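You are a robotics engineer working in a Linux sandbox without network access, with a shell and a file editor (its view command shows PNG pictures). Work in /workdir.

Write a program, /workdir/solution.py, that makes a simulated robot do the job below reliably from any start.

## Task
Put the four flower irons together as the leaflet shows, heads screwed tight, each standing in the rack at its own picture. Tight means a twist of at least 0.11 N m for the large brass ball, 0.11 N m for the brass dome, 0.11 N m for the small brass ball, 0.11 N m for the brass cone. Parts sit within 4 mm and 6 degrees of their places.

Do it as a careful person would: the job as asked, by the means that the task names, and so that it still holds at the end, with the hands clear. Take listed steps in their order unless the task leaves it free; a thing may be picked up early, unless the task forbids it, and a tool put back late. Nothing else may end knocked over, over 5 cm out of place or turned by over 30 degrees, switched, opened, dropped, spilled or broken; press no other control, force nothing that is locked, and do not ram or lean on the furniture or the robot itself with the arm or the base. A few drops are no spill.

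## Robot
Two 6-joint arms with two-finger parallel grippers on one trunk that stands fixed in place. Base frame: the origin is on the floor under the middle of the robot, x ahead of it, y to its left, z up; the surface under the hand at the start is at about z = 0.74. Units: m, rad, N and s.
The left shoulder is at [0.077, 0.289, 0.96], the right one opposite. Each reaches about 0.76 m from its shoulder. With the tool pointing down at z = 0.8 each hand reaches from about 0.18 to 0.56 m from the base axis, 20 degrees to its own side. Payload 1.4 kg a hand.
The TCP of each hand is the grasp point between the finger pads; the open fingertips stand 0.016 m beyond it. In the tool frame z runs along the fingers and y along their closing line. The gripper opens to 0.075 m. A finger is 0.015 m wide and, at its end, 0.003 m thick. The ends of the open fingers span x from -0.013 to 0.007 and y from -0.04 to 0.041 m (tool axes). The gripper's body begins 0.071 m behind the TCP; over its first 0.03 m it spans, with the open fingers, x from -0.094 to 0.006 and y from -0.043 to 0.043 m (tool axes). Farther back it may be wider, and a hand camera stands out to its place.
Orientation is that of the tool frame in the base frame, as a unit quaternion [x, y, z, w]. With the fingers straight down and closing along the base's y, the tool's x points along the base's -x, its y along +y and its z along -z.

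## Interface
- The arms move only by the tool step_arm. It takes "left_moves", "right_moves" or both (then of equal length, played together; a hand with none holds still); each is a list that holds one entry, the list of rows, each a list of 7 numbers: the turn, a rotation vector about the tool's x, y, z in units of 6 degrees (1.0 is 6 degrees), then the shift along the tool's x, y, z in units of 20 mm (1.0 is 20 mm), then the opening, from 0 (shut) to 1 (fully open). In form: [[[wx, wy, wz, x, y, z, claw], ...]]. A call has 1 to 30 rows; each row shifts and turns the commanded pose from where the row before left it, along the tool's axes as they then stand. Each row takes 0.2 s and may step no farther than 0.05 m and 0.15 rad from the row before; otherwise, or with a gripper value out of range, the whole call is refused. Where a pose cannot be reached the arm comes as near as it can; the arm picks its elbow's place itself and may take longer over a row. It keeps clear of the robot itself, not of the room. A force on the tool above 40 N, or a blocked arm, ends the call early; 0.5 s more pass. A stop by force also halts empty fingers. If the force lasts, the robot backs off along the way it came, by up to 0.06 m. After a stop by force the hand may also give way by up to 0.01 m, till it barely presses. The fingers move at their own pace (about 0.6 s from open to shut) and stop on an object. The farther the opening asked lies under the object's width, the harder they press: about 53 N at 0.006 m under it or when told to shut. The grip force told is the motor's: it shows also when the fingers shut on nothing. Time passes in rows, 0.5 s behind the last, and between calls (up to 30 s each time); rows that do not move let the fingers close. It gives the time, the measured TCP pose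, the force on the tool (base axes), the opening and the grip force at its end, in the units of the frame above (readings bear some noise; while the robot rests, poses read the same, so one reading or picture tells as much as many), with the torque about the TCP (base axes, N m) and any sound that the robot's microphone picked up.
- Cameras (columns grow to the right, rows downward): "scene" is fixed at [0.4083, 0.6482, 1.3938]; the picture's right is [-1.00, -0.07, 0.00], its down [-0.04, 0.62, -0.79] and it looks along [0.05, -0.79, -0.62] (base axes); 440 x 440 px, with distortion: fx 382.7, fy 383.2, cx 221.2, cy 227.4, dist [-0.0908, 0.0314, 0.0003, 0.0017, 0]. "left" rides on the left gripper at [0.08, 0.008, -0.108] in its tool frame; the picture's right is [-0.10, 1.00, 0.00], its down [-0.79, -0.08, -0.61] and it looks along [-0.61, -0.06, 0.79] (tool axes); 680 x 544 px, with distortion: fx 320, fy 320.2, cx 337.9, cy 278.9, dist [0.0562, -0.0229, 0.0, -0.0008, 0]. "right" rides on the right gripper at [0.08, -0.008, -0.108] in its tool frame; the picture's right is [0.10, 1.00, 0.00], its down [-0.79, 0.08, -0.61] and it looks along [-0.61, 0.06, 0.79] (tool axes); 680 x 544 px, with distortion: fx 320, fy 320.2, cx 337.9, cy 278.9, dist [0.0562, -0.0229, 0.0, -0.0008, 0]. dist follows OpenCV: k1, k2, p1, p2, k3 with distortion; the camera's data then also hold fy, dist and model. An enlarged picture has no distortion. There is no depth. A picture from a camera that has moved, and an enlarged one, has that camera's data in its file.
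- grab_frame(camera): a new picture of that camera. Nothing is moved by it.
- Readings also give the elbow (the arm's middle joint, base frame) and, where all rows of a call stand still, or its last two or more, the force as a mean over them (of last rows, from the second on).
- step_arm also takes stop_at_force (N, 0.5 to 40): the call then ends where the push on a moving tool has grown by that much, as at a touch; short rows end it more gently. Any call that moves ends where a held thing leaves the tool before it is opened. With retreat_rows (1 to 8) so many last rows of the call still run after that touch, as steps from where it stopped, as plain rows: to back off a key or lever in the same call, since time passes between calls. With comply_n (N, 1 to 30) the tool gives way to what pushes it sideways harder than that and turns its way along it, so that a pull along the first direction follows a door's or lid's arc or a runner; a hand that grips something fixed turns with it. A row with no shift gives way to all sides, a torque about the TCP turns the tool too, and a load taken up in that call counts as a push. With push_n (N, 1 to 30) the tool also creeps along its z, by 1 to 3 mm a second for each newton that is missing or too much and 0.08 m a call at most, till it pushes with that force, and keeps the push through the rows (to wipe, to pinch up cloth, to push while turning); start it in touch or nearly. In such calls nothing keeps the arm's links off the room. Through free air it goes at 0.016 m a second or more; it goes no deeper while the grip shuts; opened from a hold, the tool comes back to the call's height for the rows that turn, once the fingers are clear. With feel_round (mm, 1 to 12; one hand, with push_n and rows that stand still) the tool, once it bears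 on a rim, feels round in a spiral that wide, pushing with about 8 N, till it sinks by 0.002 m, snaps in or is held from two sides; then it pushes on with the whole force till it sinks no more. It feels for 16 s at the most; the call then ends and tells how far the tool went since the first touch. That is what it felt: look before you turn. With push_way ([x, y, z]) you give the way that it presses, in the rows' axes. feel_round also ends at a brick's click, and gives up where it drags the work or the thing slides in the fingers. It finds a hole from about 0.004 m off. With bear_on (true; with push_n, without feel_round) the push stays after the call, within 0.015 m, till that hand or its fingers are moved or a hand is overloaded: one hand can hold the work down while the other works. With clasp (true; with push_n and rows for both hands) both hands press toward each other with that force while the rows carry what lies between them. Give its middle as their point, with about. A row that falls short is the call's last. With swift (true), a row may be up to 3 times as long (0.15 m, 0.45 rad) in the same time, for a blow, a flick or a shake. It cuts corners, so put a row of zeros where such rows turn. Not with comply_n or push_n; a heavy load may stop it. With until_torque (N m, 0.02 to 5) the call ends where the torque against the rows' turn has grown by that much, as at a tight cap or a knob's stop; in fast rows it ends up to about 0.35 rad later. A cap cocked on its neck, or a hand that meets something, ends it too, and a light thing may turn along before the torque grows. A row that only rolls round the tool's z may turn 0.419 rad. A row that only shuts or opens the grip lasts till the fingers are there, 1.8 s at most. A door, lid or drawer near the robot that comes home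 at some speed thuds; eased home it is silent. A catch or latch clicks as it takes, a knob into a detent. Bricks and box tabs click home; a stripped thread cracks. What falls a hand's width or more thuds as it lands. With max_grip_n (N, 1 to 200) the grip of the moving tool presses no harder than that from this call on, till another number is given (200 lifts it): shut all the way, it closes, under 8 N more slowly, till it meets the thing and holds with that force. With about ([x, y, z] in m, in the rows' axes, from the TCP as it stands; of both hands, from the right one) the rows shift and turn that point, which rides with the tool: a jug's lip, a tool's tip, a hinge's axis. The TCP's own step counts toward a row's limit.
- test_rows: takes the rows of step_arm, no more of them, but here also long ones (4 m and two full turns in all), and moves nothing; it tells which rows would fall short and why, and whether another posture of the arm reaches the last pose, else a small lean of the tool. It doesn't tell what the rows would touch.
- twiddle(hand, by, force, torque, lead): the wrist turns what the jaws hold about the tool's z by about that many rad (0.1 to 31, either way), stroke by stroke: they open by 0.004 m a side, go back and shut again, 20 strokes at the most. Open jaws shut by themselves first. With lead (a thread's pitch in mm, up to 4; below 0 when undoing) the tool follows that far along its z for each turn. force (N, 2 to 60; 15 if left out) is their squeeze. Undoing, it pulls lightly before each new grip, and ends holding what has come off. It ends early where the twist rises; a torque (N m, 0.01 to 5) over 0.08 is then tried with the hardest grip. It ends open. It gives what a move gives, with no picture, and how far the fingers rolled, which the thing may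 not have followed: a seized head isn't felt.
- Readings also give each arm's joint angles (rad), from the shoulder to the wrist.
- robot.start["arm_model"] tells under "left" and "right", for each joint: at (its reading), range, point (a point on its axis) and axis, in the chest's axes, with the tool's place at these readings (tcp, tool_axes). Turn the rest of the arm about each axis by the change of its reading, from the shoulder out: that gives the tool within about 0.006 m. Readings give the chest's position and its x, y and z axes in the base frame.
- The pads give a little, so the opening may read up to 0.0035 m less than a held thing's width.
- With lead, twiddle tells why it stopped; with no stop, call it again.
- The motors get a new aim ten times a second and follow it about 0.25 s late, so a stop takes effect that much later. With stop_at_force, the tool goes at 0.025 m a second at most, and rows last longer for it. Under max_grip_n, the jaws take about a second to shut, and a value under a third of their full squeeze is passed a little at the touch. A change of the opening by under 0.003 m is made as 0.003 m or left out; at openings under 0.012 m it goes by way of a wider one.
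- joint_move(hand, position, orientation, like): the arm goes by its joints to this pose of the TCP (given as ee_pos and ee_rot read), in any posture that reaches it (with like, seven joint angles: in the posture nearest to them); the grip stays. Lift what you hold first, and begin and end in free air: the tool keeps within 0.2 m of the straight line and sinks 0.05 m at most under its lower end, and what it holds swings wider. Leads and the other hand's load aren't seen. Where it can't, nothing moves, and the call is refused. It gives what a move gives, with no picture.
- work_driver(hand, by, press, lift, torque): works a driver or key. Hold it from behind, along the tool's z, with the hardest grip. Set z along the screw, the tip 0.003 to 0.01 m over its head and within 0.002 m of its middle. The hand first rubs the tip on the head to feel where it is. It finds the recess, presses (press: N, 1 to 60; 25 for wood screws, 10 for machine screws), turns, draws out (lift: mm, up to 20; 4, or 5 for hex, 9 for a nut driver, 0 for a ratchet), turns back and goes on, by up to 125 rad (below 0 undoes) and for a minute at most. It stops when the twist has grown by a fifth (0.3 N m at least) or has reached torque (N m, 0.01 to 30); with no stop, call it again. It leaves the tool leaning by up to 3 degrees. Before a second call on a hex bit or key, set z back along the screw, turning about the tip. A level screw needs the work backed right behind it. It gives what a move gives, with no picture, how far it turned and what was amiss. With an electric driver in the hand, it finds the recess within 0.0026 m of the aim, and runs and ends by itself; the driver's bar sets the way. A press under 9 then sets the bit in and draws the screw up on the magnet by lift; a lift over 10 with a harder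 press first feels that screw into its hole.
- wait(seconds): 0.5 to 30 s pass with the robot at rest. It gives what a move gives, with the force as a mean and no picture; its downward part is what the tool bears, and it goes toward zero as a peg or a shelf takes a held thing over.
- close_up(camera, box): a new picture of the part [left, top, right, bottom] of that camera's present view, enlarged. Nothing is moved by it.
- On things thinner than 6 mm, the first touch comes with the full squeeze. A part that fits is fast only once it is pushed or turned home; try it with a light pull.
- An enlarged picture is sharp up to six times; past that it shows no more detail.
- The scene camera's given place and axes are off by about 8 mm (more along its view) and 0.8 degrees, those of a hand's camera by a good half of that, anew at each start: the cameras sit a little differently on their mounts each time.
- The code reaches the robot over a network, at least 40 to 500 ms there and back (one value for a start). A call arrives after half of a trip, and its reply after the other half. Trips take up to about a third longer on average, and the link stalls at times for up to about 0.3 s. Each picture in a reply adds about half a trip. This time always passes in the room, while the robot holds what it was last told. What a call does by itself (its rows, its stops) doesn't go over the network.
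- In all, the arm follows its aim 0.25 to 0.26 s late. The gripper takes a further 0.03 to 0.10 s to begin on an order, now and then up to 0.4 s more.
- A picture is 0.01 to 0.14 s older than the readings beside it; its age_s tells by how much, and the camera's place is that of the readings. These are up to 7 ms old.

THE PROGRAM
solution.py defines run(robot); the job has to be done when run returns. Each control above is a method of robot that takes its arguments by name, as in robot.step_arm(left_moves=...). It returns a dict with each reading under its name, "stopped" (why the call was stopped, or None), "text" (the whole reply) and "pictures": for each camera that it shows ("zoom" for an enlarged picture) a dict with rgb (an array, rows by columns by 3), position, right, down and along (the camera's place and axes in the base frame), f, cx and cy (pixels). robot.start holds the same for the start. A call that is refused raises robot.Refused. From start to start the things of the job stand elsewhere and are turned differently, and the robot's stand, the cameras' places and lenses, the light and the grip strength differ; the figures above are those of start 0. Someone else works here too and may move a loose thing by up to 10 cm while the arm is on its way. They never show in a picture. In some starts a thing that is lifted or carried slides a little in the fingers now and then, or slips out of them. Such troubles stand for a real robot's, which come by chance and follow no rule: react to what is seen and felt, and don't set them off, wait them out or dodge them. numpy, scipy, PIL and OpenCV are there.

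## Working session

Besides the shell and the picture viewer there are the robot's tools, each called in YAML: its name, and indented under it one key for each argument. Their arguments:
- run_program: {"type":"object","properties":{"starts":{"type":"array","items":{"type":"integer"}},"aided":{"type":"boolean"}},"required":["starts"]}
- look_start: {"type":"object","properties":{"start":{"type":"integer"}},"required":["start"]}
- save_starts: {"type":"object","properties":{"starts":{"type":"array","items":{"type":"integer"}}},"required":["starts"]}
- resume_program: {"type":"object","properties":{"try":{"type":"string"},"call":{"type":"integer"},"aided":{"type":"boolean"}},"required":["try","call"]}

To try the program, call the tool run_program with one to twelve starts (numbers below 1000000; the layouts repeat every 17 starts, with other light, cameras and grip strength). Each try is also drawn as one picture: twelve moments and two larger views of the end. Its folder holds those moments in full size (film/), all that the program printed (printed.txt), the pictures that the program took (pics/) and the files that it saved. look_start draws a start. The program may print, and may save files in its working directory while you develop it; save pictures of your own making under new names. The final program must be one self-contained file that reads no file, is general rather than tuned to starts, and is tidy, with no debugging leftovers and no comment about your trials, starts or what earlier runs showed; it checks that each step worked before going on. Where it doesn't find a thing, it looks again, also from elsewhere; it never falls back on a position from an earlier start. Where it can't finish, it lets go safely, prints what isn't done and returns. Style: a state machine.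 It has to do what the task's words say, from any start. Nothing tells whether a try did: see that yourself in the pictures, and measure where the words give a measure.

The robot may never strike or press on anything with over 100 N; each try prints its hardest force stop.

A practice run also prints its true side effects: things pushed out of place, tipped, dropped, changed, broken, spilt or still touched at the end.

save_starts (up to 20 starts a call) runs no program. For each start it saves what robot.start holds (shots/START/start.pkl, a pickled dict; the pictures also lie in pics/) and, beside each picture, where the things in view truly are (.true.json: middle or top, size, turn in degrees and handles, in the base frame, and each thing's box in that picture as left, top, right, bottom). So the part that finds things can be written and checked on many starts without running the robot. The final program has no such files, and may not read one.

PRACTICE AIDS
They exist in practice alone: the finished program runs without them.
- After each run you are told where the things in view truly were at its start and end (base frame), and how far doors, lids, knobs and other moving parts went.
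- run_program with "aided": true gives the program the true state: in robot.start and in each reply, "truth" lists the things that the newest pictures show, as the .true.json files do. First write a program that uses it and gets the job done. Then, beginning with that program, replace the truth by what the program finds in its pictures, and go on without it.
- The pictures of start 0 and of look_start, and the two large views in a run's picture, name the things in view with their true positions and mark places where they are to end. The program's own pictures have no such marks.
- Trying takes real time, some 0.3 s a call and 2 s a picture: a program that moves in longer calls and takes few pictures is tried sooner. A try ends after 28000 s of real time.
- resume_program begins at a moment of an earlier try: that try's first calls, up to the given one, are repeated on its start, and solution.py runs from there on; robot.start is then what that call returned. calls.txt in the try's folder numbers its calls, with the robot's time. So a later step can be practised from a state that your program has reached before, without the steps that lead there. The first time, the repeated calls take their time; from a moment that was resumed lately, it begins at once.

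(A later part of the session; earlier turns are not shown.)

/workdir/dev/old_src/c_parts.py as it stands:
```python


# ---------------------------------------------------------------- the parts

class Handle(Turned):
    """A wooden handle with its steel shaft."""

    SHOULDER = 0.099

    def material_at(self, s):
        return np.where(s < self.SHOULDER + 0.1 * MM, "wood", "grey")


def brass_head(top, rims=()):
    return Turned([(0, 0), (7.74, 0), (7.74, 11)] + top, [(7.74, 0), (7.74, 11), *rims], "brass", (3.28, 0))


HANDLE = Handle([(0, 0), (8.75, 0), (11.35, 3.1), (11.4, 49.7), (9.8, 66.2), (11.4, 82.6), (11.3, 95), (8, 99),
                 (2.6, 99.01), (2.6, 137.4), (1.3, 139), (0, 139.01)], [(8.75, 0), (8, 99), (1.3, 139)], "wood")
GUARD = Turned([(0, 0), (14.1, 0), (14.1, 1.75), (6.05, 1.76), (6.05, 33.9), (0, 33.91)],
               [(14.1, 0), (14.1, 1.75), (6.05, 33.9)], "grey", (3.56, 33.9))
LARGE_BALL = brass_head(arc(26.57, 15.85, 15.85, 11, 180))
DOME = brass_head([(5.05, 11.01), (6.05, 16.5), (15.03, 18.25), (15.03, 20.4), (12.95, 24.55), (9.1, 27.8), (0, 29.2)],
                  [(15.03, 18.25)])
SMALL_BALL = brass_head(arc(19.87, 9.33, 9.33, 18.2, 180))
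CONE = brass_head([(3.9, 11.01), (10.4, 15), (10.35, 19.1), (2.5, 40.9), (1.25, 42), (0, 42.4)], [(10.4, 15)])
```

```bash
cd /workdir; cat src/e_arm.py src/f_space.py
```

```text
# ---------------------------------------------------------------- the arms

class Link:
    """The robot's calls, and its newest readings."""

    def __init__(self, robot):
        self.robot, self.readings = robot, dict(robot.start)

    def call(self, name, **arguments):
        try:
            reply = getattr(self.robot, name)(**arguments)
        except self.robot.Refused as refusal:
            raise Trouble(f"{name} was refused: {refusal}") from None
        self.readings.update(reply)
        return reply


class Arm:
    """One arm: moves its tool to true poses, works its fingers and takes its pictures."""

    OPEN, LINK_BALLS = 0.075, 8
    BAND = np.array([2.0, 5.5, 3.0, 3.0, 3.0, 3.5]) * 1e-3
    STIFFNESS = np.array([80, 80, 80, 10, 10, 10])
    FINGER = MM * np.array([(x, r, z, r) for z, r, xs in (
        (14, 2, (5, 0, -4)), (8, 2.5, (5, -3, -11)), (0, 3, (4, -7, -18)), (-10, 4, (3, -12, -27)),
        (-22, 5.5, (2, -18, -38)), (-36, 8, (-1, -26, -52)), (-52, 12, (-5, -30, -55, -82))) for x in xs])
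    BODY = MM * np.array([(x, y, -73.5, 14) for x in (-82, -57, -31, -6) for y in (-32, -11, 11, 32)]
                         + [(-44, 0, z, 31) for z in (-110, -135, -160, -185)]
                         + [(86, 0, -118, 20), (50, 0, -130, 12), (15, 0, -135, 12)])

    def __init__(self, link, name):
        self.link, self.name, self.side = link, name, 1 if name == "left" else -1
        self.chain = Chain(link.readings["arm_model"][name], np.array(link.readings["chest position"]))
        self.errors = Errors(self.chain)
        self.mount, self.tint = Pose(), np.zeros(2)
        self.q, self.swing = self.chain.angles(self.reading("joint angles")), 0.0
        self.aim, self.slack, self.claw = self.q, np.zeros(6), 1.0
        self.riders, self.weight = [], 0.0
        self.update()

    def reading(self, what):
        return self.link.readings[f"{self.name}_{what}"]

    def update(self):
        q = self.chain.angles(self.reading("joint angles"))
        told = self.chain.pose(q).p
        q = q + np.linalg.pinv(self.chain.twists(q, told)[:3]) @ (self.reading("ee_pos") - told)
        self.swing = float(np.clip(self.swing + (q[0] - self.q[0]) / (0.1 * DEG), -1, 1))
        self.q = q

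    @property
    def pose(self):
        return self.errors.pose(self.q, self.swing)

    @property
    def width(self):
        return self.reading("grip_width")

    @property
    def load(self):
        return self.riders[0] if self.riders else None

    def holds(self, width):
        return -4 * MM < self.width - width < 2.5 * MM

    def bulk(self, q, width):
        """Centres and radii of balls that fill the arm at these readings, those of the long links last."""
        finger = self.FINGER + [0, width / 2, 0, 0]
        hand = np.r_[finger, finger * [1, -1, 1, 1], self.BODY]
        _, points, axes = self.chain.frames(q)
        shoulder, elbow, wrist, centre = (points[..., k, :] for k in (1, 2, 3, 4))
        links = [centre - 0.062 * axes[..., 4, :], centre, wrist]
        links += [elbow + share * (wrist - elbow) for share in (0.8, 0.6, 0.4, 0.2, 0)]
        links += [elbow + share * (shoulder - elbow) for share in (0.25, 0.5)]
        centres = np.concatenate([self.errors.pose(q).each(hand[:, :3]), np.stack(links, -2)], -2)
        return centres, np.r_[hand[:, 3], 0.033, 0.033, np.full(self.LINK_BALLS, 0.042)]

    def droop(self, q):
        """How far the load's weight pulls the soft joints from their command."""
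        tool, points, axes = self.chain.frames(q)
        return self.weight * np.cross(axes, tool.p[..., None, :] - points)[..., 2] / self.STIFFNESS

    def play(self, path, **options):
        """Take the command along a path of joint readings."""
        path = np.r_[[self.aim], path]
        poses = self.chain.pose(path)
        steps = poses[:-1].inv() @ poses[1:]
        rows = np.c_[rotvec(steps.R) / (6 * DEG), steps.p / 0.02, np.full(len(path) - 1, self.claw)]
        for first in range(0, len(rows), 30):
            reply = self.link.call("step_arm", **{f"{self.name}_moves": [rows[first:first + 30].tolist()]}, **options)
            self.update()
            if reply["stopped"] or "out of reach" in reply["text"]:
                self.aim, self.slack = self.q, np.zeros(6)
                if not reply["stopped"]:
                    self.link.call("joint_move", hand=self.name, position=self.reading("ee_pos"),
                                   orientation=self.reading("ee_rot"), like=self.reading("joint angles"))
                    self.update()
                raise Trouble(reply["stopped"] or f"the {self.name} hand fell short")
        for change in np.diff(path, axis=0):
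            self.slack = np.clip(self.slack + change, -self.BAND, self.BAND)
        self.aim = path[-1]

    def paced(self, path, pace, turn):
        """A dense path thinned to rows of at most this shift and turn, eased at both ends."""
        poses = self.chain.pose(path)
        steps = poses[:-1].inv() @ poses[1:]
        cost = np.maximum(np.linalg.norm(steps.p, axis=1) / pace, np.linalg.norm(rotvec(steps.R), axis=1) / turn)
        run = np.r_[0, np.cumsum(np.maximum(cost, np.abs(np.diff(path, axis=0)).max(1) / 0.2) + 1e-9)]
        count = int(np.ceil(run[-1]))
        lengths = np.r_[0.3, 0.7, np.ones(count - 2), 0.7, 0.3] if count > 2 else np.ones(count)
        marks = np.cumsum(lengths) / lengths.sum() * run[-1]
        return np.array([np.interp(marks, run, column) for column in path.T]).T

    def sweep(self, corners):
        """Move the joints in straight lines through these readings; more gently with a load."""
        corners = np.r_[[self.aim], corners + self.droop(corners)]
        pace, turn = (0.025, 0.10) if self.load else (0.04, 0.135)
        self.play(np.concatenate([self.paced(np.linspace(a, b, 40), pace, turn) for a, b in zip(corners, corners[1:])]))

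    def readings_for(self, poses):
        path, room = self.errors.solve(stack(poses))
        if room[1:].min() < min(room[0], 0.005):
            raise Trouble(f"the {self.name} hand cannot reach there")
        return path

    def follow(self, poses, pace=0.02, turn=0.13):
        """Move the tool through true poses, the command leading by the joints' friction."""
        path, slack, commands = self.readings_for(poses), self.slack, [self.aim]
        for change, q in zip(np.diff(path, axis=0), path[1:]):
            slack = np.clip(slack + 2 * change, -self.BAND, self.BAND)
            commands.append(q + slack + self.droop(q))
        self.play(self.paced(np.array(commands), pace, turn))

    def glide(self, goal, pace=0.008):
        """Move the tool in a straight line to a true pose."""
        start = self.pose
        self.follow([start.towards(goal, share) for share in np.linspace(0, 1, 12)], pace, 0.08)

    def nudge(self, goal, pace=0.004):
        """Move the command by as much as the tool is from a near goal, taking up the joints' slack."""
        start, shares = self.pose, np.linspace(0, 1, 8)
        path = self.readings_for([start.towards(goal, share) for share in shares])
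        change = path[-1] - path[0]
        take_up = np.clip(np.abs(change) / 1.5e-3, 0, 1) ** 2 * (self.BAND * np.sign(change) - self.slack)
        path = path + self.droop(path)
        self.play(self.paced(self.aim + path - path[0] + 0.7 * np.outer(np.minimum(2 * shares, 1), take_up), pace, 0.04))

    def settle(self, goal, within=1.2 * MM, tries=4):
        """Correct the tool till it is read at the goal; tells how far off it still is."""
        for _ in range(tries):
            miss = goal.minus(self.pose)
            if norm(miss[:3]) < within and norm(miss[3:]) < 1.2 * DEG:
                break
            self.nudge(goal)
        return norm(goal.p - self.pose.p)

    def bear(self, weight):
        """Take up a weight from what it rests on, or hand it over."""
        before = self.droop(self.q)
        self.weight, slack = weight, self.slack
        self.play(self.paced(np.linspace(self.aim, self.aim + self.droop(self.q) - before, 4), 0.006, 0.04))
        self.slack = slack

    def open(self, width):
        self.claw = float(np.clip(width / self.OPEN, 0, 1))
        self.play([self.aim])

    def shut(self, force):
        self.claw = 0.0
        self.play([self.aim], max_grip_n=force)

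    def develop(self, data):
        picture = Picture(data, self.tint)
        picture.hand, picture.joints, picture.swing, picture.tool = self.name, self.q, self.swing, self.pose
        picture.pose = picture.tool @ self.mount @ self.chain.pose(self.q).inv() @ picture.told
        picture.hidden |= Fingers(self.width).shadow(picture, picture.tool)
        return picture

    def look(self):
        data = self.link.call("grab_frame", camera=self.name)["pictures"][self.name]
        self.update()
        return self.develop(data)

    def zoom(self, points, margin):
        """An enlarged picture that holds these points with a margin (m) round them."""
        local = (self.pose @ self.lens).local(points)
        depth = np.maximum(local[:, 2:], 0.03)
        uv = np.clip(local[:, :2] / depth * self.focal + self.centre, 0, self.size)
        half = np.ptp(uv, axis=0) / 2 + margin * self.focal / depth.min()
        least = max(1 / 6, 0.2 * MM * self.focal / depth.min())
        half = np.clip((half / self.centre).max(), least, 0.95) * self.size / 2
        middle = np.clip((uv.min(0) + uv.max(0)) / 2, half, self.size - half)
        box = np.rint(np.r_[middle - half, middle + half]).tolist()
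        data = self.link.call("close_up", camera=self.name, box=box)["pictures"]["zoom"]
        self.update()
        return self.develop(data)

    def sees(self, cameras, points):
        """Which points each of these camera poses has in the part of its picture that is free of the fingers."""
        local = cameras.inv().each(points)
        uv = local[..., :2] / np.maximum(local[..., 2:], 1e-3) * self.focal + self.centre
        return np.all((uv > [0.08, 0.05] * self.size) & (uv < [0.92, 0.40] * self.size), -1)

    def find_fingers(self, data):
        """Learn the picture's tint, and where the camera sits, from the open fingers."""
        colours = log_colours(np.ascontiguousarray(data["rgb"]), 1)
        rows, cols = colours.shape[:2]
        body = colours[int(0.82 * rows):int(0.95 * rows), int(0.3 * cols):int(0.7 * cols), 1:]
        self.tint = np.median(body, (0, 1)) + [0.13, 0.035]
        picture = Picture(data, self.tint)
        picture.pose = self.chain.pose(self.q).inv() @ picture.told
        found = fit(Fingers(self.width), Pose(), spread(4 * MM, 0.4 * DEG), [picture], tries=3000)
        self.mount = found.pose.inv()
        self.lens = self.mount @ picture.pose
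        self.focal, self.centre, self.size = picture.f, picture.centre, picture.size
        return found.support


# ---------------------------------------------------------------- the room that the arms have

class Thing:
    """A thing of the job: what bears it (the table, another thing or an arm) and how it lies there."""

    def __init__(self, shape, pose):
        self.shape, self.bearer, self.offset, self.riders = shape, None, pose, []
        self.tight = False

    @property
    def pose(self):
        return self.bearer.pose @ self.offset if self.bearer else self.offset

    @property
    def ends(self):
        return self.pose.at([[0, 0, 0], [0, 0, self.shape.length]])

    @property
    def middle(self):
        return self.pose.at(self.shape.middle)

    @property
    def head(self):
        return next((thing for thing in self.riders if thing.shape in HEADS), None)

    def put(self, bearer, pose):
        if self.bearer:
            self.bearer.riders.remove(self)
        if bearer:
            bearer.riders.append(self)
        self.bearer, self.offset = bearer, bearer.pose.inv() @ pose if bearer else pose

    def family(self):
        return [self] + [thing for rider in self.riders for thing in rider.family()]


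class Balls:
    """An arm as balls, for what it hides and what it is in the way of."""

    TURN = np.arange(40) * np.pi * (3 - 5 ** 0.5)
    SPHERE = np.c_[np.sqrt(1 - np.linspace(-1, 1, 40) ** 2)[:, None] * np.c_[np.cos(TURN), np.sin(TURN)],
                   np.linspace(-1, 1, 40)]

    def __init__(self, arm):
        self.centres, self.radii = arm.bulk(arm.q, arm.width)

    @property
    def skin(self):
        return (self.centres[:, None] + self.radii[:, None, None] * self.SPHERE).reshape(-1, 3)

    def covers(self, points, eye):
        way, offset = unit(points - eye), self.centres - eye
        depth = way @ offset.T
        before = (depth > 0) & (depth < np.linalg.norm(points - eye, axis=1)[:, None])
        return (before & ((offset ** 2).sum(1) - depth ** 2 < (self.radii + 2.5 * MM) ** 2)).any(1)


class Table:
    """Where the table has been seen bare. The rest counts as boards or, behind the rack, as the leaning leaflet."""

    CELL, BOARD, PEGS, SLOPE, TALLEST = 0.005, 0.008, 0.017, 1.5, 0.3

    def __init__(self):
        x, y = np.meshgrid(np.arange(0.15, 1.0, self.CELL), np.arange(-0.8, 0.8, self.CELL), indexing="ij")
        self.cells = np.dstack([x, y, TABLE_Z + 0 * x])
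        self.bare, self.proven = np.zeros(x.shape, bool), np.zeros(x.shape, np.uint8)

    def index(self, points):
        place = np.rint((points[..., :2] - self.cells[0, 0, :2]) / self.CELL).astype(int)
        return tuple(np.moveaxis(np.clip(place, 0, np.array(self.bare.shape) - 1), -1, 0))

    def learn(self, picture):
        way = self.cells - picture.pose.p
        steep = (np.linalg.norm(way, axis=2) < 0.6) & (unit(way)[..., 2] < -0.55)
        self.bare |= steep & picture.shows(self.cells) & (sample(picture.bare(), picture.project(self.cells)) > 0.9)

    def under(self, things, margin):
        mask = np.zeros(self.bare.shape, np.uint8)
        for thing in things:
            mask[self.index(thing.pose.at(thing.shape.skin))] = 1
        return cv2.dilate(mask, disc(1 + 2 * round(margin / self.CELL))) > 0

    def prove(self, things):
        """The floor can look like the table; what lies between things that stand on the table is table."""
        cv2.fillConvexPoly(self.proven, cv2.convexHull(cv2.findNonZero(self.proven | self.under(things, 0))), 1)

    def heights(self, rack, things):
        taken = cv2.morphologyEx(np.uint8(~self.bare), cv2.MORPH_OPEN, disc(4))
        behind = self.cells[..., 0] > 0.6
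        if rack:
            behind = rack.pose.local(self.cells)[..., 1] * np.sign(rack.pose.R[0, 1]) > 0.06
        tall = cv2.morphologyEx(taken * (behind & ~self.under(things, 0.02)), cv2.MORPH_CLOSE, disc(27))
        tall = cv2.morphologyEx(tall, cv2.MORPH_OPEN, disc(13)) > self.proven
        rows = np.arange(len(tall))[:, None]
        run = (rows - np.maximum.accumulate(np.where(tall, -1, rows))) * self.CELL
        boards = taken * np.where(self.under(things, 0.025), self.BOARD, self.PEGS)
        return np.maximum(boards, np.minimum(self.SLOPE * run, self.TALLEST))


class Space:
    """What an arm has to keep clear of: the table and what lies on it, the other arm and the robot's trunk."""

    FAR, TRUNK, SHOULDER = 0.05, np.array([0.18, 0.43, 0.89]), (0.08, 1.05)

    def __init__(self, bench, arm, without=()):
        self.arm, self.table, self.heights = arm, bench.table, bench.heights()
        clutter = (bench.table.cells + UP * self.heights[..., None])[self.heights > 0]
        carried = arm.load.family() if arm.load else []
        skins = [thing.pose.at(thing.shape.skin) for thing in bench.things if thing not in [*without, *carried]]
        if bench.other(arm) not in without:
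            skins.append(Balls(bench.other(arm)).skin)
        self.tree = cKDTree(np.concatenate([clutter, *skins]), 64, compact_nodes=False, balanced_tree=False)
        self.bases = np.array([one.chain.base for one in bench.arms])
        self.cargo = np.concatenate([np.zeros((0, 3))] + [
            arm.pose.local(thing.pose.at(thing.shape.surface(8 * MM))) for thing in carried])

    def gaps(self, centres, radii, far):
        """The least gap of each row of balls."""
        gaps = (centres[..., 2] - TABLE_Z - self.heights[self.table.index(centres)] - radii).min(1, initial=far)
        nearest = self.tree.query(centres[gaps > -0.01], distance_upper_bound=far + np.max(radii, initial=0))[0]
        gaps[gaps > -0.01] = np.minimum(gaps[gaps > -0.01], (nearest - radii[gaps > -0.01]).min(1, initial=far))
        return gaps

    def trunk_gaps(self, points):
        box = np.c_[points[..., 0].ravel(), np.abs(points[..., 1]).ravel(), points[..., 2].ravel()] - self.TRUNK
        gaps = (np.linalg.norm(np.maximum(box, 0), axis=1) + np.minimum(box.max(1), 0)).reshape(points.shape[:-1])
        for base in self.bases:
            out = np.linalg.norm(points[..., :2] - base[:2], axis=-1) - self.SHOULDER[0]
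            gaps = np.minimum(gaps, np.maximum(out, points[..., 2] - self.SHOULDER[1]))
        return gaps

    def clearance(self, q, width, loaded=False, far=FAR):
        """The least gap at each of these readings, less an allowance that grows away from the fingertips."""
        centres, radii = self.arm.bulk(q, width)
        tools, hand = self.arm.errors.pose(q), slice(0, -Arm.LINK_BALLS)
        radii = radii + np.clip(0.05 * (np.linalg.norm(centres - tools.p[:, None], axis=-1) - 0.025), 0, 0.008)
        gaps = np.minimum(self.gaps(centres, radii, far), (self.trunk_gaps(centres[:, hand]) - radii[:, hand]).min(1))
        if loaded:
            gaps = np.minimum(gaps, self.gaps(tools.each(self.cargo), np.full((len(q), len(self.cargo)), MM), far))
        return gaps


class Route:
    """Finds a clear way for an arm, in straight lines of its joints; a load stays low, and a stack upright."""

    MARGIN = 0.018
    REACH = np.array([0.4, 0.4, 0.35, 0.25, 0.15, 0.1])

    def __init__(self, space, goal, postures):
        self.space, self.arm = space, space.arm
        ends = np.array([self.arm.q, goal])
        self.tools, self.end_gaps = self.arm.errors.pose(ends), self.gaps(ends)
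        q, room = self.arm.errors.solve(stack([*self.detours(), *postures]))
        q = q[room > 0.06]
        self.nodes = np.r_[ends, q[self.fits(q)]]

    def gaps(self, q):
        return self.space.clearance(q, self.arm.width, loaded=True)

    def detours(self):
        start, goal = self.tools[0], self.tools[1]
        for tool in (start, goal):
            inward = unit(flat(self.arm.chain.base - tool.p))
            for way in (UP, -tool.axis, inward, unit(UP + inward), unit(inward - 0.5 * UP), unit(UP - tool.axis)):
                yield from (tool.shifted(way * far) for far in (0.04, 0.09, 0.15))
        for share in (0.25, 0.5, 0.75):
            for shift in (0 * UP, 0.04 * UP, 0.1 * UP, -0.08 * EX, 0.05 * UP - 0.08 * EX):
                yield start.towards(goal, share).shifted(shift)

    def fits(self, q):
        tools = self.arm.errors.pose(q)
        away = np.linalg.norm(tools.p[:, None] - self.tools.p, axis=2)
        good = self.gaps(q) > np.minimum((self.end_gaps - 2 * MM + 0.12 * away).min(1), self.MARGIN)
        load = self.arm.load
        if load and load.riders:
            upright = min(np.cos(20 * DEG), (self.tools.R @ load.offset.axis)[:, 2].min() - 0.03)
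            good &= (tools.R @ load.offset.axis)[:, 2] > upright
        return good

    def corners(self):
        """The readings to pass through, or None if there is no way."""
        lengths = np.linalg.norm((self.nodes[:, None] - self.nodes) * self.REACH, axis=2)
        costs = lengths + 0.03
        if self.arm.load:
            excess = np.maximum(self.arm.errors.pose(self.nodes).p[:, 2] - self.tools.p[:, 2].mean(), 0)
            costs += 2 * (excess[:, None] + excess)
        clear = set()
        for _ in range(400):
            before, way = dijkstra(costs, indices=0, return_predecessors=True)[1], [1]
            if before[1] < 0:
                return None
            while way[0]:
                way.insert(0, before[way[0]])
            for a, b in zip(way, way[1:]):
                steps = 3 + int(lengths[a, b] / 0.01)
                if (a, b) not in clear and not self.fits(np.linspace(self.nodes[a], self.nodes[b], steps)[1:-1]).all():
                    costs[a, b] = costs[b, a] = np.inf
                    break
                clear.add((a, b))
            else:
                return self.nodes[way[1:]]
        return None


class Bench:
    """The arms and all that is known of the table; moves an arm about clear of it all."""

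    def __init__(self, robot):
        link = Link(robot)
        self.arms = [Arm(link, name) for name in HANDS]
        self.calibration = Calibration({arm.name: arm.errors for arm in self.arms})
        self.table, self.rack, self.things = Table(), None, []
        self.random = np.random.default_rng(1)

    def other(self, arm):
        return self.arms[1 - self.arms.index(arm)]

    def all_of(self, shape):
        return [thing for thing in self.things if thing.shape is shape]

    def heights(self):
        return self.table.heights(self.rack, [thing for thing in self.things if not thing.bearer])

    def forget(self, thing):
        self.things = [other for other in self.things if other not in thing.family()]
        thing.put(None, thing.pose)

    def postures(self, arm, count):
        """Random tool poses over the table that face more or less away from the shoulder."""
        p = self.random.uniform([0.2, -0.46, 0.8], [0.68, 0.46, 1.15], (count, 3))
        azimuth = np.arctan2(*(p - arm.chain.base).T[1::-1]) + self.random.normal(0, 0.6, count)
        return Pose(hand_axes(azimuth, self.random.uniform(-35 * DEG, 85 * DEG, count),
                              self.random.normal(0, 0.6, count)), p)

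    def travel(self, arm, tool):
        """Take the tool to a pose in free air."""
        corners = Route(Space(self, arm), arm.readings_for([arm.pose, tool])[1], self.postures(arm, 150)).corners()
        if corners is None:
            raise Trouble(f"the {arm.name} hand finds no clear way")
        arm.sweep(corners)

    def park(self, arm):
        home = Pose(hand_axes(10 * DEG * arm.side, 0), [0.29, 0.36 * arm.side, 0.99])
        if norm(arm.pose.p - home.p) > 0.03 and not arm.load:
            self.travel(arm, home)

    def go_look(self, arm, worth, points=(), despite=()):
        """Take a camera to the best view, by worth(cameras), that shows these points unhidden."""
        tools = self.postures(arm, 60000 if len(points) else 5000)
        for point in points:
            tools = tools[arm.sees(tools @ arm.lens, point[None])[:, 0]]
        q, room = arm.errors.solve(tools)
        tools, q = tools[room > 0.12], q[room > 0.12]
        merit = worth(tools @ arm.lens) - 0.2 * np.linalg.norm((q - arm.q) * Route.REACH, axis=1)
        order, space = np.argsort(-merit)[:400], Space(self, arm)
        order = order[space.clearance(q[order], arm.width) > 0.04]
        for index in order:
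            if len(points) and self.hidden(arm, (tools[index] @ arm.lens).p, points, despite):
                continue
            corners = Route(space, q[index], self.postures(arm, 100)).corners()
            if corners is not None:
                return arm.sweep(corners)
        raise Trouble(f"the {arm.name} camera finds no view")

    def hidden(self, arm, eye, points, despite):
        return any(shape.covers(pose.local(points), pose.local(eye)).any()
                   for shape, pose in self.screens(arm, eye, points.mean(0), despite))

    def in_view(self, arm, points, despite):
        camera = arm.pose @ arm.lens
        return (arm.sees(camera, points).all() and norm(points[0] - camera.p) < 0.36
                and not self.hidden(arm, camera.p, points, despite))

    def screens(self, arm, eye, point, despite):
        """The shapes, with their poses, that may hide things near a point from an arm's camera."""
        way = unit(point - eye)
        near = [thing for thing in self.things if thing not in despite
                and norm(np.cross(thing.middle - eye, way)) < 0.08 + max(thing.shape.radius, thing.shape.middle[2])]
        return [(thing.shape, thing.pose) for thing in near] + [(Balls(self.other(arm)), Pose())]
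```

```bash
cd /workdir; cat src/g_finding.py src/h_planning.py src/c_parts.py
```

```text
# ---------------------------------------------------------------- finding things

class Finder:
    """Finds the rack and the parts in the hand cameras' pictures."""

    WANTED = {HANDLE: 4, GUARD: 4, **dict.fromkeys(HEADS, 1)}
    AREA = np.array([[0.2, -0.56], [0.78, 0.5]])
    SUPPORT = {"wood": 0.65, "grey": 0.68, "brass": 0.5}

    def __init__(self, bench):
        self.bench, self.guard_down = bench, False
        x, y = np.meshgrid(*(np.arange(low + 0.02, high, 0.04) for low, high in self.AREA.T))
        self.spots = np.c_[x.ravel(), y.ravel(), np.full(x.size, TABLE_Z)]

    def sight(self, arm, picture, shape, guess, doubt, thing=None, tries=1500):
        """Fit a shape whose pose is known to within a doubt, allowing for what may hide it."""
        middle = guess.at(shape.middle)
        if not thing or thing not in (arm.load.family() if arm.load else ()):
            doubt = doubt + self.bench.calibration.doubt(picture, middle)
        return fit(shape, guess, doubt, [picture], self.bench.screens(arm, picture.pose.p, middle, [thing]), tries)

    def see(self, arm, picture, thing, doubt, tries=1500):
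        return self.sight(arm, picture, thing.shape, thing.pose, doubt, thing, tries)

    def believes(self, shape, found):
        return found.support > 0.8 * self.SUPPORT[shape.material] and found.seen > 0.15

    def view(self, arm, points, despite, slope):
        """Take a camera to some near view of these points that looks down at about this slope."""

        def worth(cameras):
            way = points.mean(0) - cameras.p
            return (-6 * np.maximum(np.linalg.norm(way, axis=1), 0.25) - 2 * np.abs(unit(way)[:, 2] + slope)
                    + self.bench.random.uniform(0, 0.5, len(way)))

        self.bench.go_look(arm, worth, points, despite)

    def survey_view(self, arm, want, distance):
        """Look down on the most wanted part of the table, and lower the want of what is now seen."""

        def quality(cameras):
            way = self.spots - cameras.p[..., None, :]
            near = np.clip((distance - np.linalg.norm(way, axis=-1)) / 0.12 + 1, 0, 1)
            return arm.sees(cameras, self.spots) * near * np.clip((-unit(way)[..., 2] - 0.55) / 0.3, 0, 1)

        self.bench.go_look(arm, lambda cameras: quality(cameras) @ want / 5)
        want *= 1 - 0.8 * quality(arm.pose @ arm.lens)
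        return arm.look()

    def free_arms(self):
        return [arm for arm in self.bench.arms if not arm.load]

    def busier_arm(self, want):
        """The free arm on whose side more is left to see; the other one gets out of the picture."""
        arm = max(self.free_arms(), key=lambda one: np.sort(want[one.side * self.spots[:, 1] > 0])[-40:].sum()
                  * (1.6 if abs(one.pose.p[1]) < 0.33 else 1))
        self.bench.park(self.bench.other(arm))
        return arm

    def nearest_arm(self, point):
        arm = min(self.free_arms(), key=lambda one: norm(point - one.chain.base) - 0.1 * (abs(one.pose.p[1]) < 0.33))
        self.bench.park(self.bench.other(arm))
        return arm

    def rack_in(self, arm, picture):
        """The best fit of the rack to a picture's long patches of wood, if there is a good one."""
        wood = cv2.morphologyEx(np.uint8(picture.stuff("wood") > 0.5), cv2.MORPH_OPEN, disc(5)) * (picture.hidden == 0)
        count, labels = cv2.connectedComponents(wood)
        fits = []
        for label in range(1, count):
            patch = picture.on_level(np.argwhere(labels == label)[:, ::-1], TABLE_Z + Rack.TOP)
            corners = cv2.boxPoints(cv2.minAreaRect(np.float32(patch[:, :2])))
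            side = max(np.diff(corners, axis=0), key=norm)
            if 0.18 < norm(side) < 0.42:
                pose = Pose(spin(2, heading(side)), np.r_[corners.mean(0), TABLE_Z])
                for doubt in (spread(15 * MM, 2.5 * DEG), spread(6 * MM, 1.5 * DEG)):
                    found = fit(RACK, pose, doubt, [picture], tries=4000)
                    pose = found.pose
                fits.append(found)
        return max((found for found in fits if found.support > 0.6 and found.seen > 0.75),
                   key=lambda found: found.support, default=None)

    def take_rack(self, pose):
        """Go on with the rack at this pose, the same way round as before."""
        bench = self.bench
        if not bench.rack:
            bench.rack = Thing(RACK, pose)
            bench.things.append(bench.rack)
        bench.calibration.new_rack(pose @ Pose(spin(2, np.pi * (pose.R[:, 0] @ bench.rack.pose.R[:, 0] < 0))))
        bench.calibration.solve()
        bench.rack.put(None, bench.calibration.rack())

    def locate_rack(self):
        """Search the table for the rack."""
        want = np.exp(-0.5 * (((self.spots[:, :2] - [0.55, 0]) / [0.09, 0.25]) ** 2).sum(1))
        for _ in range(12):
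            arm = self.busier_arm(want)
            found = self.rack_in(arm, self.survey_view(arm, want, 0.5))
            if found:
                return self.take_rack(found.pose)
        raise Trouble("the rack is not to be found")

    def check_rack(self):
        """Look whether the rack stands where it did, and find it anew if not."""
        bench, rack = self.bench, self.bench.rack
        arm = self.nearest_arm(rack.middle)
        for _ in range(2):
            self.view(arm, rack.pose.at([[-0.11, 0, Rack.TOP], [0.11, 0, Rack.TOP]]), rack.family(), 0.75)
            found = self.see(arm, arm.look(), rack, spread([8 * MM, 8 * MM, 0], [0, 0, 2 * DEG]), 4000)
            if found.support > 0.68:
                if norm(found.pose.p[:2] - rack.pose.p[:2]) < 3 * MM and norm(found.pose.minus(rack.pose)[5]) < DEG:
                    return
                self.take_rack(found.pose)
                break
        else:
            self.locate_rack()
        self.calibrate(arm, 3)

    def calibrate(self, arm, views=9):
        """Look at the rack from many postures. Tells how far the long face at its -y seemed the pictured one."""
        bench, earlier, votes = self.bench, [], []
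        rack, calibration = bench.rack, bench.calibration

        def worth(cameras):
            way = rack.middle - cameras.p
            q = arm.errors.solve(cameras @ arm.lens.inv())[0]
            new = np.min([np.linalg.norm(q - before, axis=1) for before in earlier or [q]], axis=0)
            near = np.minimum(0.42 - np.linalg.norm(way, axis=1), 0) + np.minimum(-0.4 - unit(way)[:, 2], 0)
            return np.minimum(new, 1.3) + 20 * near + bench.random.uniform(0, 0.2, len(q))

        for _ in range(2 * views):
            bench.go_look(arm, worth, rack.pose.at([[-0.11, 0, Rack.TOP], [0.11, 0, Rack.TOP]]), rack.family())
            picture = arm.look()
            loose = spread(10 * MM, 1.5 * DEG) * (len(earlier) < 3)
            found = self.sight(arm, picture, RACK, rack.pose, loose, rack, 4000)
            if found.support > 0.68 and found.seen > 0.5:
                calibration.add(picture, found)
                rack.put(None, calibration.rack())
                earlier.append(arm.q)
                votes.append(self.pictured_side(picture, found.pose))
            if len(earlier) == views:
                return sum(votes)
        raise Trouble(f"the {arm.name} camera sees too little of the rack")

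    @staticmethod
    def pictured_side(picture, rack):
        """Above 0 if the rack's -y face shows the white strip or its +y face bare wood, below 0 if the reverse."""
        side = np.sign(rack.local(picture.pose.p)[1])
        face = rack.at(np.c_[np.linspace(-0.12, 0.12, 60), np.full(60, side * Rack.HALF[1]), np.full(60, 0.026)])
        face = face[picture.shows(face) & (unit(picture.pose.p - face) @ rack.R[:, 1] * side > 0.3)]
        return side * (sample(picture.stuff("wood"), picture.project(face)) - 0.5).sum()

    def missing(self):
        return [shape for shape, count in self.WANTED.items() if len(self.bench.all_of(shape)) < count]

    def open_pixels(self, picture, material, despite=None):
        """Where the middle of a part that is not yet known may lie in a picture."""
        rows, cols = np.indices(picture.hidden.shape)
        places = picture.on_level(np.dstack([cols, rows]), TABLE_Z + 0.015)
        mask = np.all((places[..., :2] > self.AREA[0] - 0.03) & (places[..., :2] < self.AREA[1]), -1)
        mask &= (np.linalg.norm(places - picture.pose.p, axis=2) < 0.55) & (picture.hidden == 0)
        mask = np.uint8(mask & (picture.bare() == 0 if material == "grey" else picture.stuff(material) > 0.3))
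        for thing in self.bench.things:
            skin = thing.pose.at(thing.shape.skin)
            if thing is not despite and picture.shows(skin).any() and picture.pose.local(skin)[:, 2].min() > 0.02:
                cv2.fillConvexPoly(mask, cv2.convexHull(np.int32(picture.project(skin))), 0)
        return mask

    def candidates(self, picture, shapes, mask, count):
        """Likely (score, shape, pose) of these kinds of part in each way that they rest, the best first."""
        if mask.sum() < 25:
            return []
        return sorted(((score, shape, pose) for shape in shapes
                       for tilt in shape.rests[:1 if shape is GUARD and not self.guard_down else None]
                       for score, pose in shape.silhouettes.scan(picture, tilt, mask, count)),
                      key=lambda candidate: -candidate[0])

    def on_table(self, arm, picture, shape, guess, slack, thing=None):
        """Fit a part that rests on the table or on a board, from a guess that may be off by this slack."""
        middle, tilt = guess.at(shape.middle), angle_between(guess.axis, UP)
        ray, level = unit(middle - picture.pose.p), spin(2, heading(guess.axis))
        lean = 8 * DEG if shape in HEADS else 1.5 * DEG
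        doubt = spread([slack, slack, 0.5 * MM], [lean, lean, 8 * DEG * np.sin(tilt)], level)
        doubt[:3, :3] += np.outer(ray, ray) * (5 * MM) ** 2
        return self.sight(arm, picture, shape, guess, doubt, thing, 2500)

    @staticmethod
    def grounded(shape, pose, picture):
        """A pose moved along the sight line toward resting on the table or a board; None if it is far from both."""
        height = pose.p[2] + shape.lowest(angle_between(pose.axis, UP)) - TABLE_Z
        if not -0.008 < height < 0.018:
            return None
        way = pose.at(shape.middle) - picture.pose.p
        if shape is HANDLE:
            level = 0.006 * (height > 0.003)
        else:
            mask = np.ones(picture.hidden.shape, np.uint8)
            cv2.fillConvexPoly(mask, cv2.convexHull(np.int32(picture.project(pose.at(shape.skin)))), 0)
            out = cv2.distanceTransform(mask, cv2.DIST_L2, 3) * norm(way) / picture.f
            wood = picture.stuff("wood")[(out > 2 * MM) & (out < 7 * MM) & (picture.hidden == 0)]
            level = Table.BOARD * (wood.sum() / (1 + len(wood)) + 40 * height > 0.56)
        return along(pose.p + 0.6 * (level - height) * unit(way) / min(unit(way)[2], -0.5), pose.axis)

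    def identify(self, arm, shapes, place, thing=None):
        """Take a close look at a place; gives the kind of part that best fits there, its pose and support."""
        length = max(shape.length for shape in shapes)
        picture = arm.zoom(place[None], 0.6 * length + 0.012)
        mask = np.zeros(picture.hidden.shape, np.uint8)
        cv2.circle(mask, np.int32(picture.project(place)), int(0.016 * picture.f / norm(place - picture.pose.p)), 1, -1)
        mask &= self.open_pixels(picture, shapes[0].material, thing)
        guesses = self.candidates(picture, shapes, mask, 1 if len(shapes) > 1 else 2)
        if thing:
            guesses.insert(0, (guesses[0][0] if guesses else 1, thing.shape, thing.pose))
        best, merit = (None, None, 0), 0
        for score, shape, guess in guesses[:6]:
            if score > max(0.7 * guesses[0][0], 0.3):
                found = self.on_table(arm, picture, shape, guess, 2 * MM, thing)
                pose = self.grounded(shape, found.pose, picture)
                if pose and found.seen > (0.5 if thing else 0.7) and found.merit > merit:
                    best, merit = (shape, pose, found.support), found.merit
        return best

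    def note(self, thing, pose):
        thing.put(None, pose)
        self.bench.table.prove([thing, self.bench.rack])
        if pose.p[2] + thing.shape.lowest(angle_between(pose.axis, UP)) < TABLE_Z + 0.0035:
            self.bench.table.bare |= self.bench.table.under([thing], 0.005)

    def harvest(self, arm, picture, strictness):
        """Enter the missing parts that a picture shows, each borne out by a close look."""
        bench = self.bench
        for kinds in ([HANDLE], HEADS, [GUARD]):
            shapes, tried = [shape for shape in kinds if shape in self.missing()], []
            mask = self.open_pixels(picture, kinds[0].material) if shapes else np.zeros(1)
            for score, shape, pose in self.candidates(picture, shapes, mask, 6):
                place = pose.at(shape.middle)
                near = [*tried, *(thing.middle for thing in bench.things)]
                if score < 0.45 or len(tried) > 6 or not set(kinds) & set(self.missing()):
                    break
                if min(norm(place - other) for other in near) < 0.014:
                    continue
                tried.append(place)
                shape, pose, support = self.identify(arm, kinds, place)
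                if shape in self.missing() and support > strictness * self.SUPPORT[shape.material]:
                    bench.things.append(Thing(shape, pose))
                    self.note(bench.things[-1], pose)

    def survey(self, around=None):
        """Search till no part is missing: near a place first or, with none given, all over the table."""
        want = np.where((self.spots[:, 0] < 0.72) & (np.abs(self.spots[:, 1] + 0.04) < 0.44), 1.0, 0.2)
        if around is not None:
            want = 0.05 * want + 5 * np.exp(-0.5 * (np.linalg.norm((self.spots - around)[:, :2], axis=1) / 0.09) ** 2)
        for view in range(26):
            if not self.missing() and (around is not None or want.mean() < 0.2):
                break
            want *= 1 / min(want.max(), 1)
            arm = self.busier_arm(want)
            picture = self.survey_view(arm, want, 0.36)
            self.bench.table.learn(picture)
            self.guard_down |= view > 11
            self.harvest(arm, picture, 1 if view < 16 else 0.85)
        for arm in self.bench.arms:
            self.bench.park(arm)

    def find_again(self, arm, thing):
        """Take a close look at a thing that is about to be taken; gives its pose, or None if it is not there."""
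        if thing.bearer:
            found = self.see(arm, arm.zoom(thing.ends, 0.02), thing, spread([2 * MM, 2 * MM, MM], 0.5 * DEG))
            return found.pose if self.believes(thing.shape, found) else None
        shape, pose, support = self.identify(arm, [thing.shape], thing.middle, thing)
        return pose if shape and support > 0.85 * self.SUPPORT[shape.material] else None

    def in_hand(self, arm, picture=None):
        """Find how the load now lies in the fingers."""
        thing = arm.load
        picture = picture or arm.zoom(thing.ends, thing.shape.radius + 0.012)
        lever, fits = thing.middle - arm.pose.at([0, 0, 0.008]), []
        for scale in (1, 3):
            doubt = spread(MM * np.array([2 * scale, 0.7, 2 * scale]), DEG * np.array([2, 4 * scale, 2]), arm.pose.R)
            fits.append(self.see(arm, picture, thing, levered(doubt, lever), 1500 * scale))
            if fits[0].support > 0.85:
                break
        found = max(fits, key=lambda one: one.support - 0.03 * fits.index(one))
        if not self.believes(thing.shape, found):
            raise Trouble(f"the {thing.shape.name} is not seen in the fingers")
        thing.put(arm, found.pose)
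        return found

    def measure(self, arms, thing, seat):
        """Where a part's foot lies from its seat's mouth, and the turn that would stand it upright."""
        offsets, tilts = [], []
        mouth = seat.bearer.pose.at(seat.mouth)
        points = np.r_[thing.ends, [mouth - UP * (0.02 if seat.bearer is self.bench.rack else 0.07)]]
        for arm in sorted(arms, key=lambda one: one is not thing.bearer):
            picture = arm.zoom(points, 0.018)
            part = (self.in_hand(arm, picture) if arm is thing.bearer
                    else self.see(arm, picture, thing, spread(2 * MM, 1.5 * DEG)))
            base = self.see(arm, picture, seat.bearer, spread([2 * MM, 2 * MM, MM], 0.5 * DEG))
            if not (self.believes(thing.shape, part) and self.believes(seat.bearer.shape, base)):
                raise Trouble(f"the {arm.name} camera does not see the {thing.shape.name} at its seat")
            doubt = (levered(part.covariance, -part.pose.R @ thing.shape.middle)
                     + levered(base.covariance, base.pose.R @ (seat.mouth - seat.bearer.shape.middle)))[:3, :3]
            way = unit(mouth - picture.pose.p)
            offsets.append((part.pose.p - base.pose.at(seat.mouth), doubt + np.outer(way, way) * (2 * MM) ** 2))
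            tilts.append((rotvec(turning(part.pose.axis, UP))[:2], part.covariance[3:5, 3:5] + np.eye(2) * DEG ** 2 / 4))
        return fuse(offsets)[0], np.r_[fuse(tilts)[0], 0]

    def check_seat(self, seat, shape):
        """Look whether a part is in a seat, if it should or might be, and note what is seen."""
        bench, thing = self.bench, seat.occupant
        if not thing and shape not in self.missing():
            return False
        pose = thing.pose if thing else seat.pose
        points = pose.at(np.outer([0.4, 0.7], UP * shape.length))
        for attempt in range(3):
            arm = self.nearest_arm(points[0])
            if attempt or not bench.in_view(arm, points, seat.bearer.family()):
                self.view(arm, points, seat.bearer.family(), 0.4)
            picture = arm.zoom(pose.at([[0, 0, 0], [0, 0, shape.length]]), 0.02)
            if self.believes(shape, self.sight(arm, picture, shape, pose, spread(2 * MM, DEG), thing)):
                if not thing:
                    bench.things.append(Thing(shape, pose))
                    bench.things[-1].put(seat.bearer, pose)
                return True
        if thing:
            bench.forget(thing)
        return False


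# ---------------------------------------------------------------- planning grips

class Seat:
    """Where a part belongs: on which thing, at which point of it, and how far under the mouth that is."""

    def __init__(self, bearer, point, depth):
        self.bearer, self.point, self.depth = bearer, np.array(point, float), depth
        self.mouth = self.point + UP * depth

    @staticmethod
    def in_rack(rack, hole):
        return Seat(rack, [Rack.HOLES_X[hole], 0, Rack.FLOOR], Rack.TOP - Rack.FLOOR)

    @staticmethod
    def on_shaft(handle, shape):
        height = Handle.SHOULDER if shape is GUARD else Handle.THREAD_START
        return Seat(handle, UP * height, HANDLE.length - height)

    @property
    def pose(self):
        return self.bearer.pose @ Pose(p=self.point)

    @property
    def occupant(self):
        return next((thing for thing in self.bearer.riders if norm(thing.offset.p - self.point) < 0.01), None)


class Move:
    """A tool pose at which an arm takes a thing or, with a place for it, lets go of it."""

    def __init__(self, cost, arm, thing, tool, place=None):
        self.cost, self.arm, self.thing, self.tool, self.place = cost, arm, thing, tool, place


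def backed(tool, far=0.035):
    """Where the hand comes from to take a part, and goes when it has let go."""
    return tool.shifted(far * unit(0.4 * UP - tool.axis))


class Planner:
    """Chooses arms and grips that bring a kind of part to a seat, with stops on the table if need be."""

    HOVER, STOP, DIRECT = 0.022, 6, 10

    def __init__(self, bench, shape, grips, seat, leeway):
        self.bench, self.shape, self.grips, self.seat, self.leeway = bench, shape, grips, seat, leeway

    def spaces(self, without):
        return [Space(self.bench, arm, [*without, *self.bench.arms]) for arm in self.bench.arms]

    def rate(self, space, tools, depth=0.0):
        """The cost of each tool pose (ways by turns), from which the hand must lift the part or back away."""
        cost = np.full(tools.p.shape[:-1], np.inf)
        way, turn = np.nonzero(np.abs(tools.R[..., 2, 1]) < 0.35)
        tools, shut, wide = tools[way, turn], self.grips.width, self.grips.opening
        poses = stack([tools, tools, backed(tools), tools.shifted(UP * (depth + self.HOVER))])
        q, room = space.arm.errors.solve(poses)
        keep, gap = np.flatnonzero(room.min(0) > 0.05), np.ones(len(way))
        for readings, width in zip(q, (wide, shut, wide, shut)):
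            gap[keep] = np.minimum(gap[keep], space.clearance(readings[keep], width, far=0.015))
            keep = keep[gap[keep] > -self.leeway]
        cost[way[keep], turn[keep]] = (0.12 / room.min(0)[keep] + 2.5 * np.exp(-gap[keep] / (4 * MM))
                                       + q[0, keep, 4:] ** 2 @ [0.8, 0.15] + 3 * np.abs(tools.R[keep, 2, 1]))
        return cost

    def stops(self, without):
        """Poses on bare parts of the table in which the part could be left for a new grip."""
        table, others = self.bench.table, [thing for thing in self.bench.things if thing not in without]
        free = (self.bench.heights() == 0) & ~table.under(others, 0.01)
        room, inside = (cv2.distanceTransform(np.uint8(mask), cv2.DIST_L2, 3) * Table.CELL
                        for mask in (free, table.proven))
        merit = (room > 0.025) * (inside > 0.02) * (np.minimum(room, 0.06) + 0.03 - 0.03 * table.cells[..., 0])
        for _ in range(8):
            place = table.cells[np.unravel_index(merit.argmax(), merit.shape)]
            if merit.max() <= 0:
                return
            merit[np.linalg.norm(table.cells - place, axis=2) < 0.08] = 0
            for tilt in self.shape.rests[:3]:
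                for bearing in np.arange(0, 360, 45 if tilt else 360) * DEG:
                    pose = self.shape.resting(place, tilt, bearing)
                    if room[table.index(pose.at(self.shape.skin))].min() > 0.007:
                        yield pose

    def places(self, spaces, stops):
        """For the seat and these stops: the costs by arm and way to grip, and the cost from there to the seat."""
        costs = np.array([[self.rate(space, pose @ self.grips.tools, depth).min(1) for space in spaces]
                          for pose, depth in [(self.seat.pose, self.seat.depth), *((stop, 0) for stop in stops)]])
        steps = np.array([(costs + cost + self.grips.cost).min((1, 2)) for cost in costs]) + self.STOP
        return costs, dijkstra(steps, indices=0)

    def take(self, thing, near, direct):
        spaces, tools = self.spaces([thing]), thing.pose @ self.grips.tools
        here = np.array([self.rate(space, tools, self.seat.depth if thing.bearer else 0) for space in spaces])
        if near:
            turn = np.arccos(np.clip((np.einsum("wtij,ij->wt", tools.R, near.pose.R) - 1) / 2, -1, 1))
            here += np.minimum(6 * turn + 60 * np.linalg.norm(backed(tools).p - near.pose.p, axis=2), 3)
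            here[1 - self.bench.arms.index(near)] += 3
        costs, onward = self.places(spaces, [] if direct or np.isinf(here).all() else self.stops(thing.family()))
        total = here + ((costs + onward[:, None, None]).min(0) + self.grips.cost)[..., None]
        side, way, turn = np.unravel_index(total.argmin(), total.shape)
        return Move(total.min(), self.bench.arms[side], thing, tools[way, turn])

    def taking(self, things, near=None):
        """The best way to take one of these things toward the seat; a hand that is near is preferred as it stands."""
        moves = [self.take(thing, near, True) for thing in things]
        if min(move.cost for move in moves) > self.DIRECT + 2 * bool(near):
            moves += [self.take(thing, near, False) for thing in things if not thing.bearer]
        return min(moves, key=lambda move: move.cost)

    def leaving(self, arm, to_seat):
        """The best place and tool pose for what an arm holds, as it lies in the fingers; no place means the seat."""
        thing = arm.load
        spaces = self.spaces(thing.family())
        space, turns = spaces[self.bench.arms.index(arm)], np.arange(0, 360, 5) * DEG
        held = Pose(spin(2, turns[None]), np.zeros((1, len(turns), 3))) @ thing.offset.inv()
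        cost = self.rate(space, self.seat.pose @ held, self.seat.depth)[0]
        move = Move(cost.min() if to_seat else np.inf, arm, thing, (self.seat.pose @ held)[0, cost.argmin()])
        if move.cost > self.DIRECT + self.STOP:
            stops = list(self.stops(thing.family()))
            for pose, rest in zip(stops, np.minimum(self.places(spaces, stops)[1][1:], 100)):
                cost = self.rate(space, pose @ held)[0] + rest
                if cost.min() < move.cost:
                    move = Move(cost.min(), arm, thing, (pose @ held)[0, cost.argmin()], pose)
        return move


# ---------------------------------------------------------------- the parts

class Grips:
    """Ways to hold a round part: height on its axis and depth in the fingers (mm), slant (degrees), cost."""

    TURNS = np.arange(0, 360, 10) * DEG

    def __init__(self, force, width, ways):
        height, depth, slant, self.cost = np.array(ways, float).T
        axes = hand_axes(self.TURNS, slant[:, None] * DEG)
        self.force, self.width, self.opening = force, width * MM, (width + 14) * MM
        self.tools = Pose(axes, MM * (UP * height[:, None, None] - axes[..., 2] * depth[:, None, None]))


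class Part(Turned):
    """A kind of part: its shape, its weight (N), the tilts at which it rests (degrees) and its grips."""

    def __init__(self, name, profile, rims, material, bore, weight, rests, grips):
        super().__init__(name, profile, rims, material, bore)
        self.weight, self.rests, self.grips = weight, np.array(rests) * DEG, grips

    @cached_property
    def silhouettes(self):
        return Silhouettes(self)


class Handle(Part):
    """A wooden handle with its steel shaft, and the heights on it at which guard and head sit."""

    SHOULDER, THREAD_START, THREAD_END = 0.099, 0.1375, 0.1335

    def material_at(self, s):
        return np.where(s < self.SHOULDER + 0.1 * MM, "wood", "grey")


class Head(Part):
    """A brass head, which is held by its widest band."""

    def __init__(self, name, top, rims, band, weight, rests):
        ways = [(band, depth, slant, cost + (slant < 0) + abs(abs(slant) - 50) / 100)
                for depth, cost in ((3, 0), (6, 0.3), (9, 0.9), (11, 2)) for slant in range(-160, 161, 10)]
        super().__init__(name, [(0, 0), (7.74, 0), (7.74, 11)] + top, [(7.74, 0), (7.74, 11), *rims], "brass",
                         (3.28, 0), weight, rests, Grips(30, 2 * max(top)[0], ways))
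        self.band = band * MM


RACK = Rack()
HANDLE = Handle("handle",
                [(0, 0), (8.75, 0), (11.35, 3.1), (11.4, 49.7), (9.8, 66.2), (11.4, 82.6), (11.3, 95), (8, 99),
                 (2.6, 99.01), (2.6, 137.4), (1.3, 139), (0, 139.01)], [(8.75, 0), (8, 99), (1.3, 139)], "wood",
                None, 0.4, [90],
                Grips(40, 22.6, [(height, 10.5, side * slant, cost) for height, cost in ((60, 0), (91, 2))
                                 for side in (1, -1) for slant in range(54, 127, 4)]))
GUARD = Part("guard", [(0, 0), (14.1, 0), (14.1, 1.75), (6.05, 1.76), (6.05, 33.9), (0, 33.91)],
             [(14.1, 0), (14.1, 1.75), (6.05, 33.9)], "grey", (3.56, 33.9), 0.15, [0, 104],
             Grips(30, 12.1, [(25, depth, slant, cost + (slant < 0) + abs(abs(slant) - 45) / 100)
                              for depth, cost in ((4, 0), (10, 0.9)) for slant in range(-120, 121, 10)]))
HEADS = (Head("large brass ball", arc(26.57, 15.85, 15.85, 11, 180), [], 26.57, 1.55, [73, 0]),
         Head("brass dome", [(5.05, 11.01), (6.05, 16.5), (15.03, 18.25), (15.03, 20.4), (12.95, 24.55),
                             (9.1, 27.8), (0, 29.2)], [(15.03, 18.25)], 19.3, 0.72, [68, 0, 117, 161]),
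         Head("small brass ball", arc(19.87, 9.33, 9.33, 18.2, 180), [], 19.87, 0.46, [85, 0]),
         Head("brass cone", [(3.9, 11.01), (10.4, 15), (10.35, 19.1), (2.5, 40.9), (1.25, 42), (0, 42.4)],
              [(10.4, 15)], 17, 0.6, [110, 0, 85]))
IRON_GRIPS = Grips(25, 22.6, [(60, 12, 73, 0), (60, 12, 70, 0), (56, 12, 68, 0.3), (52, 12, 65, 0.8),
                              (50, 12, 62, 3)])
```

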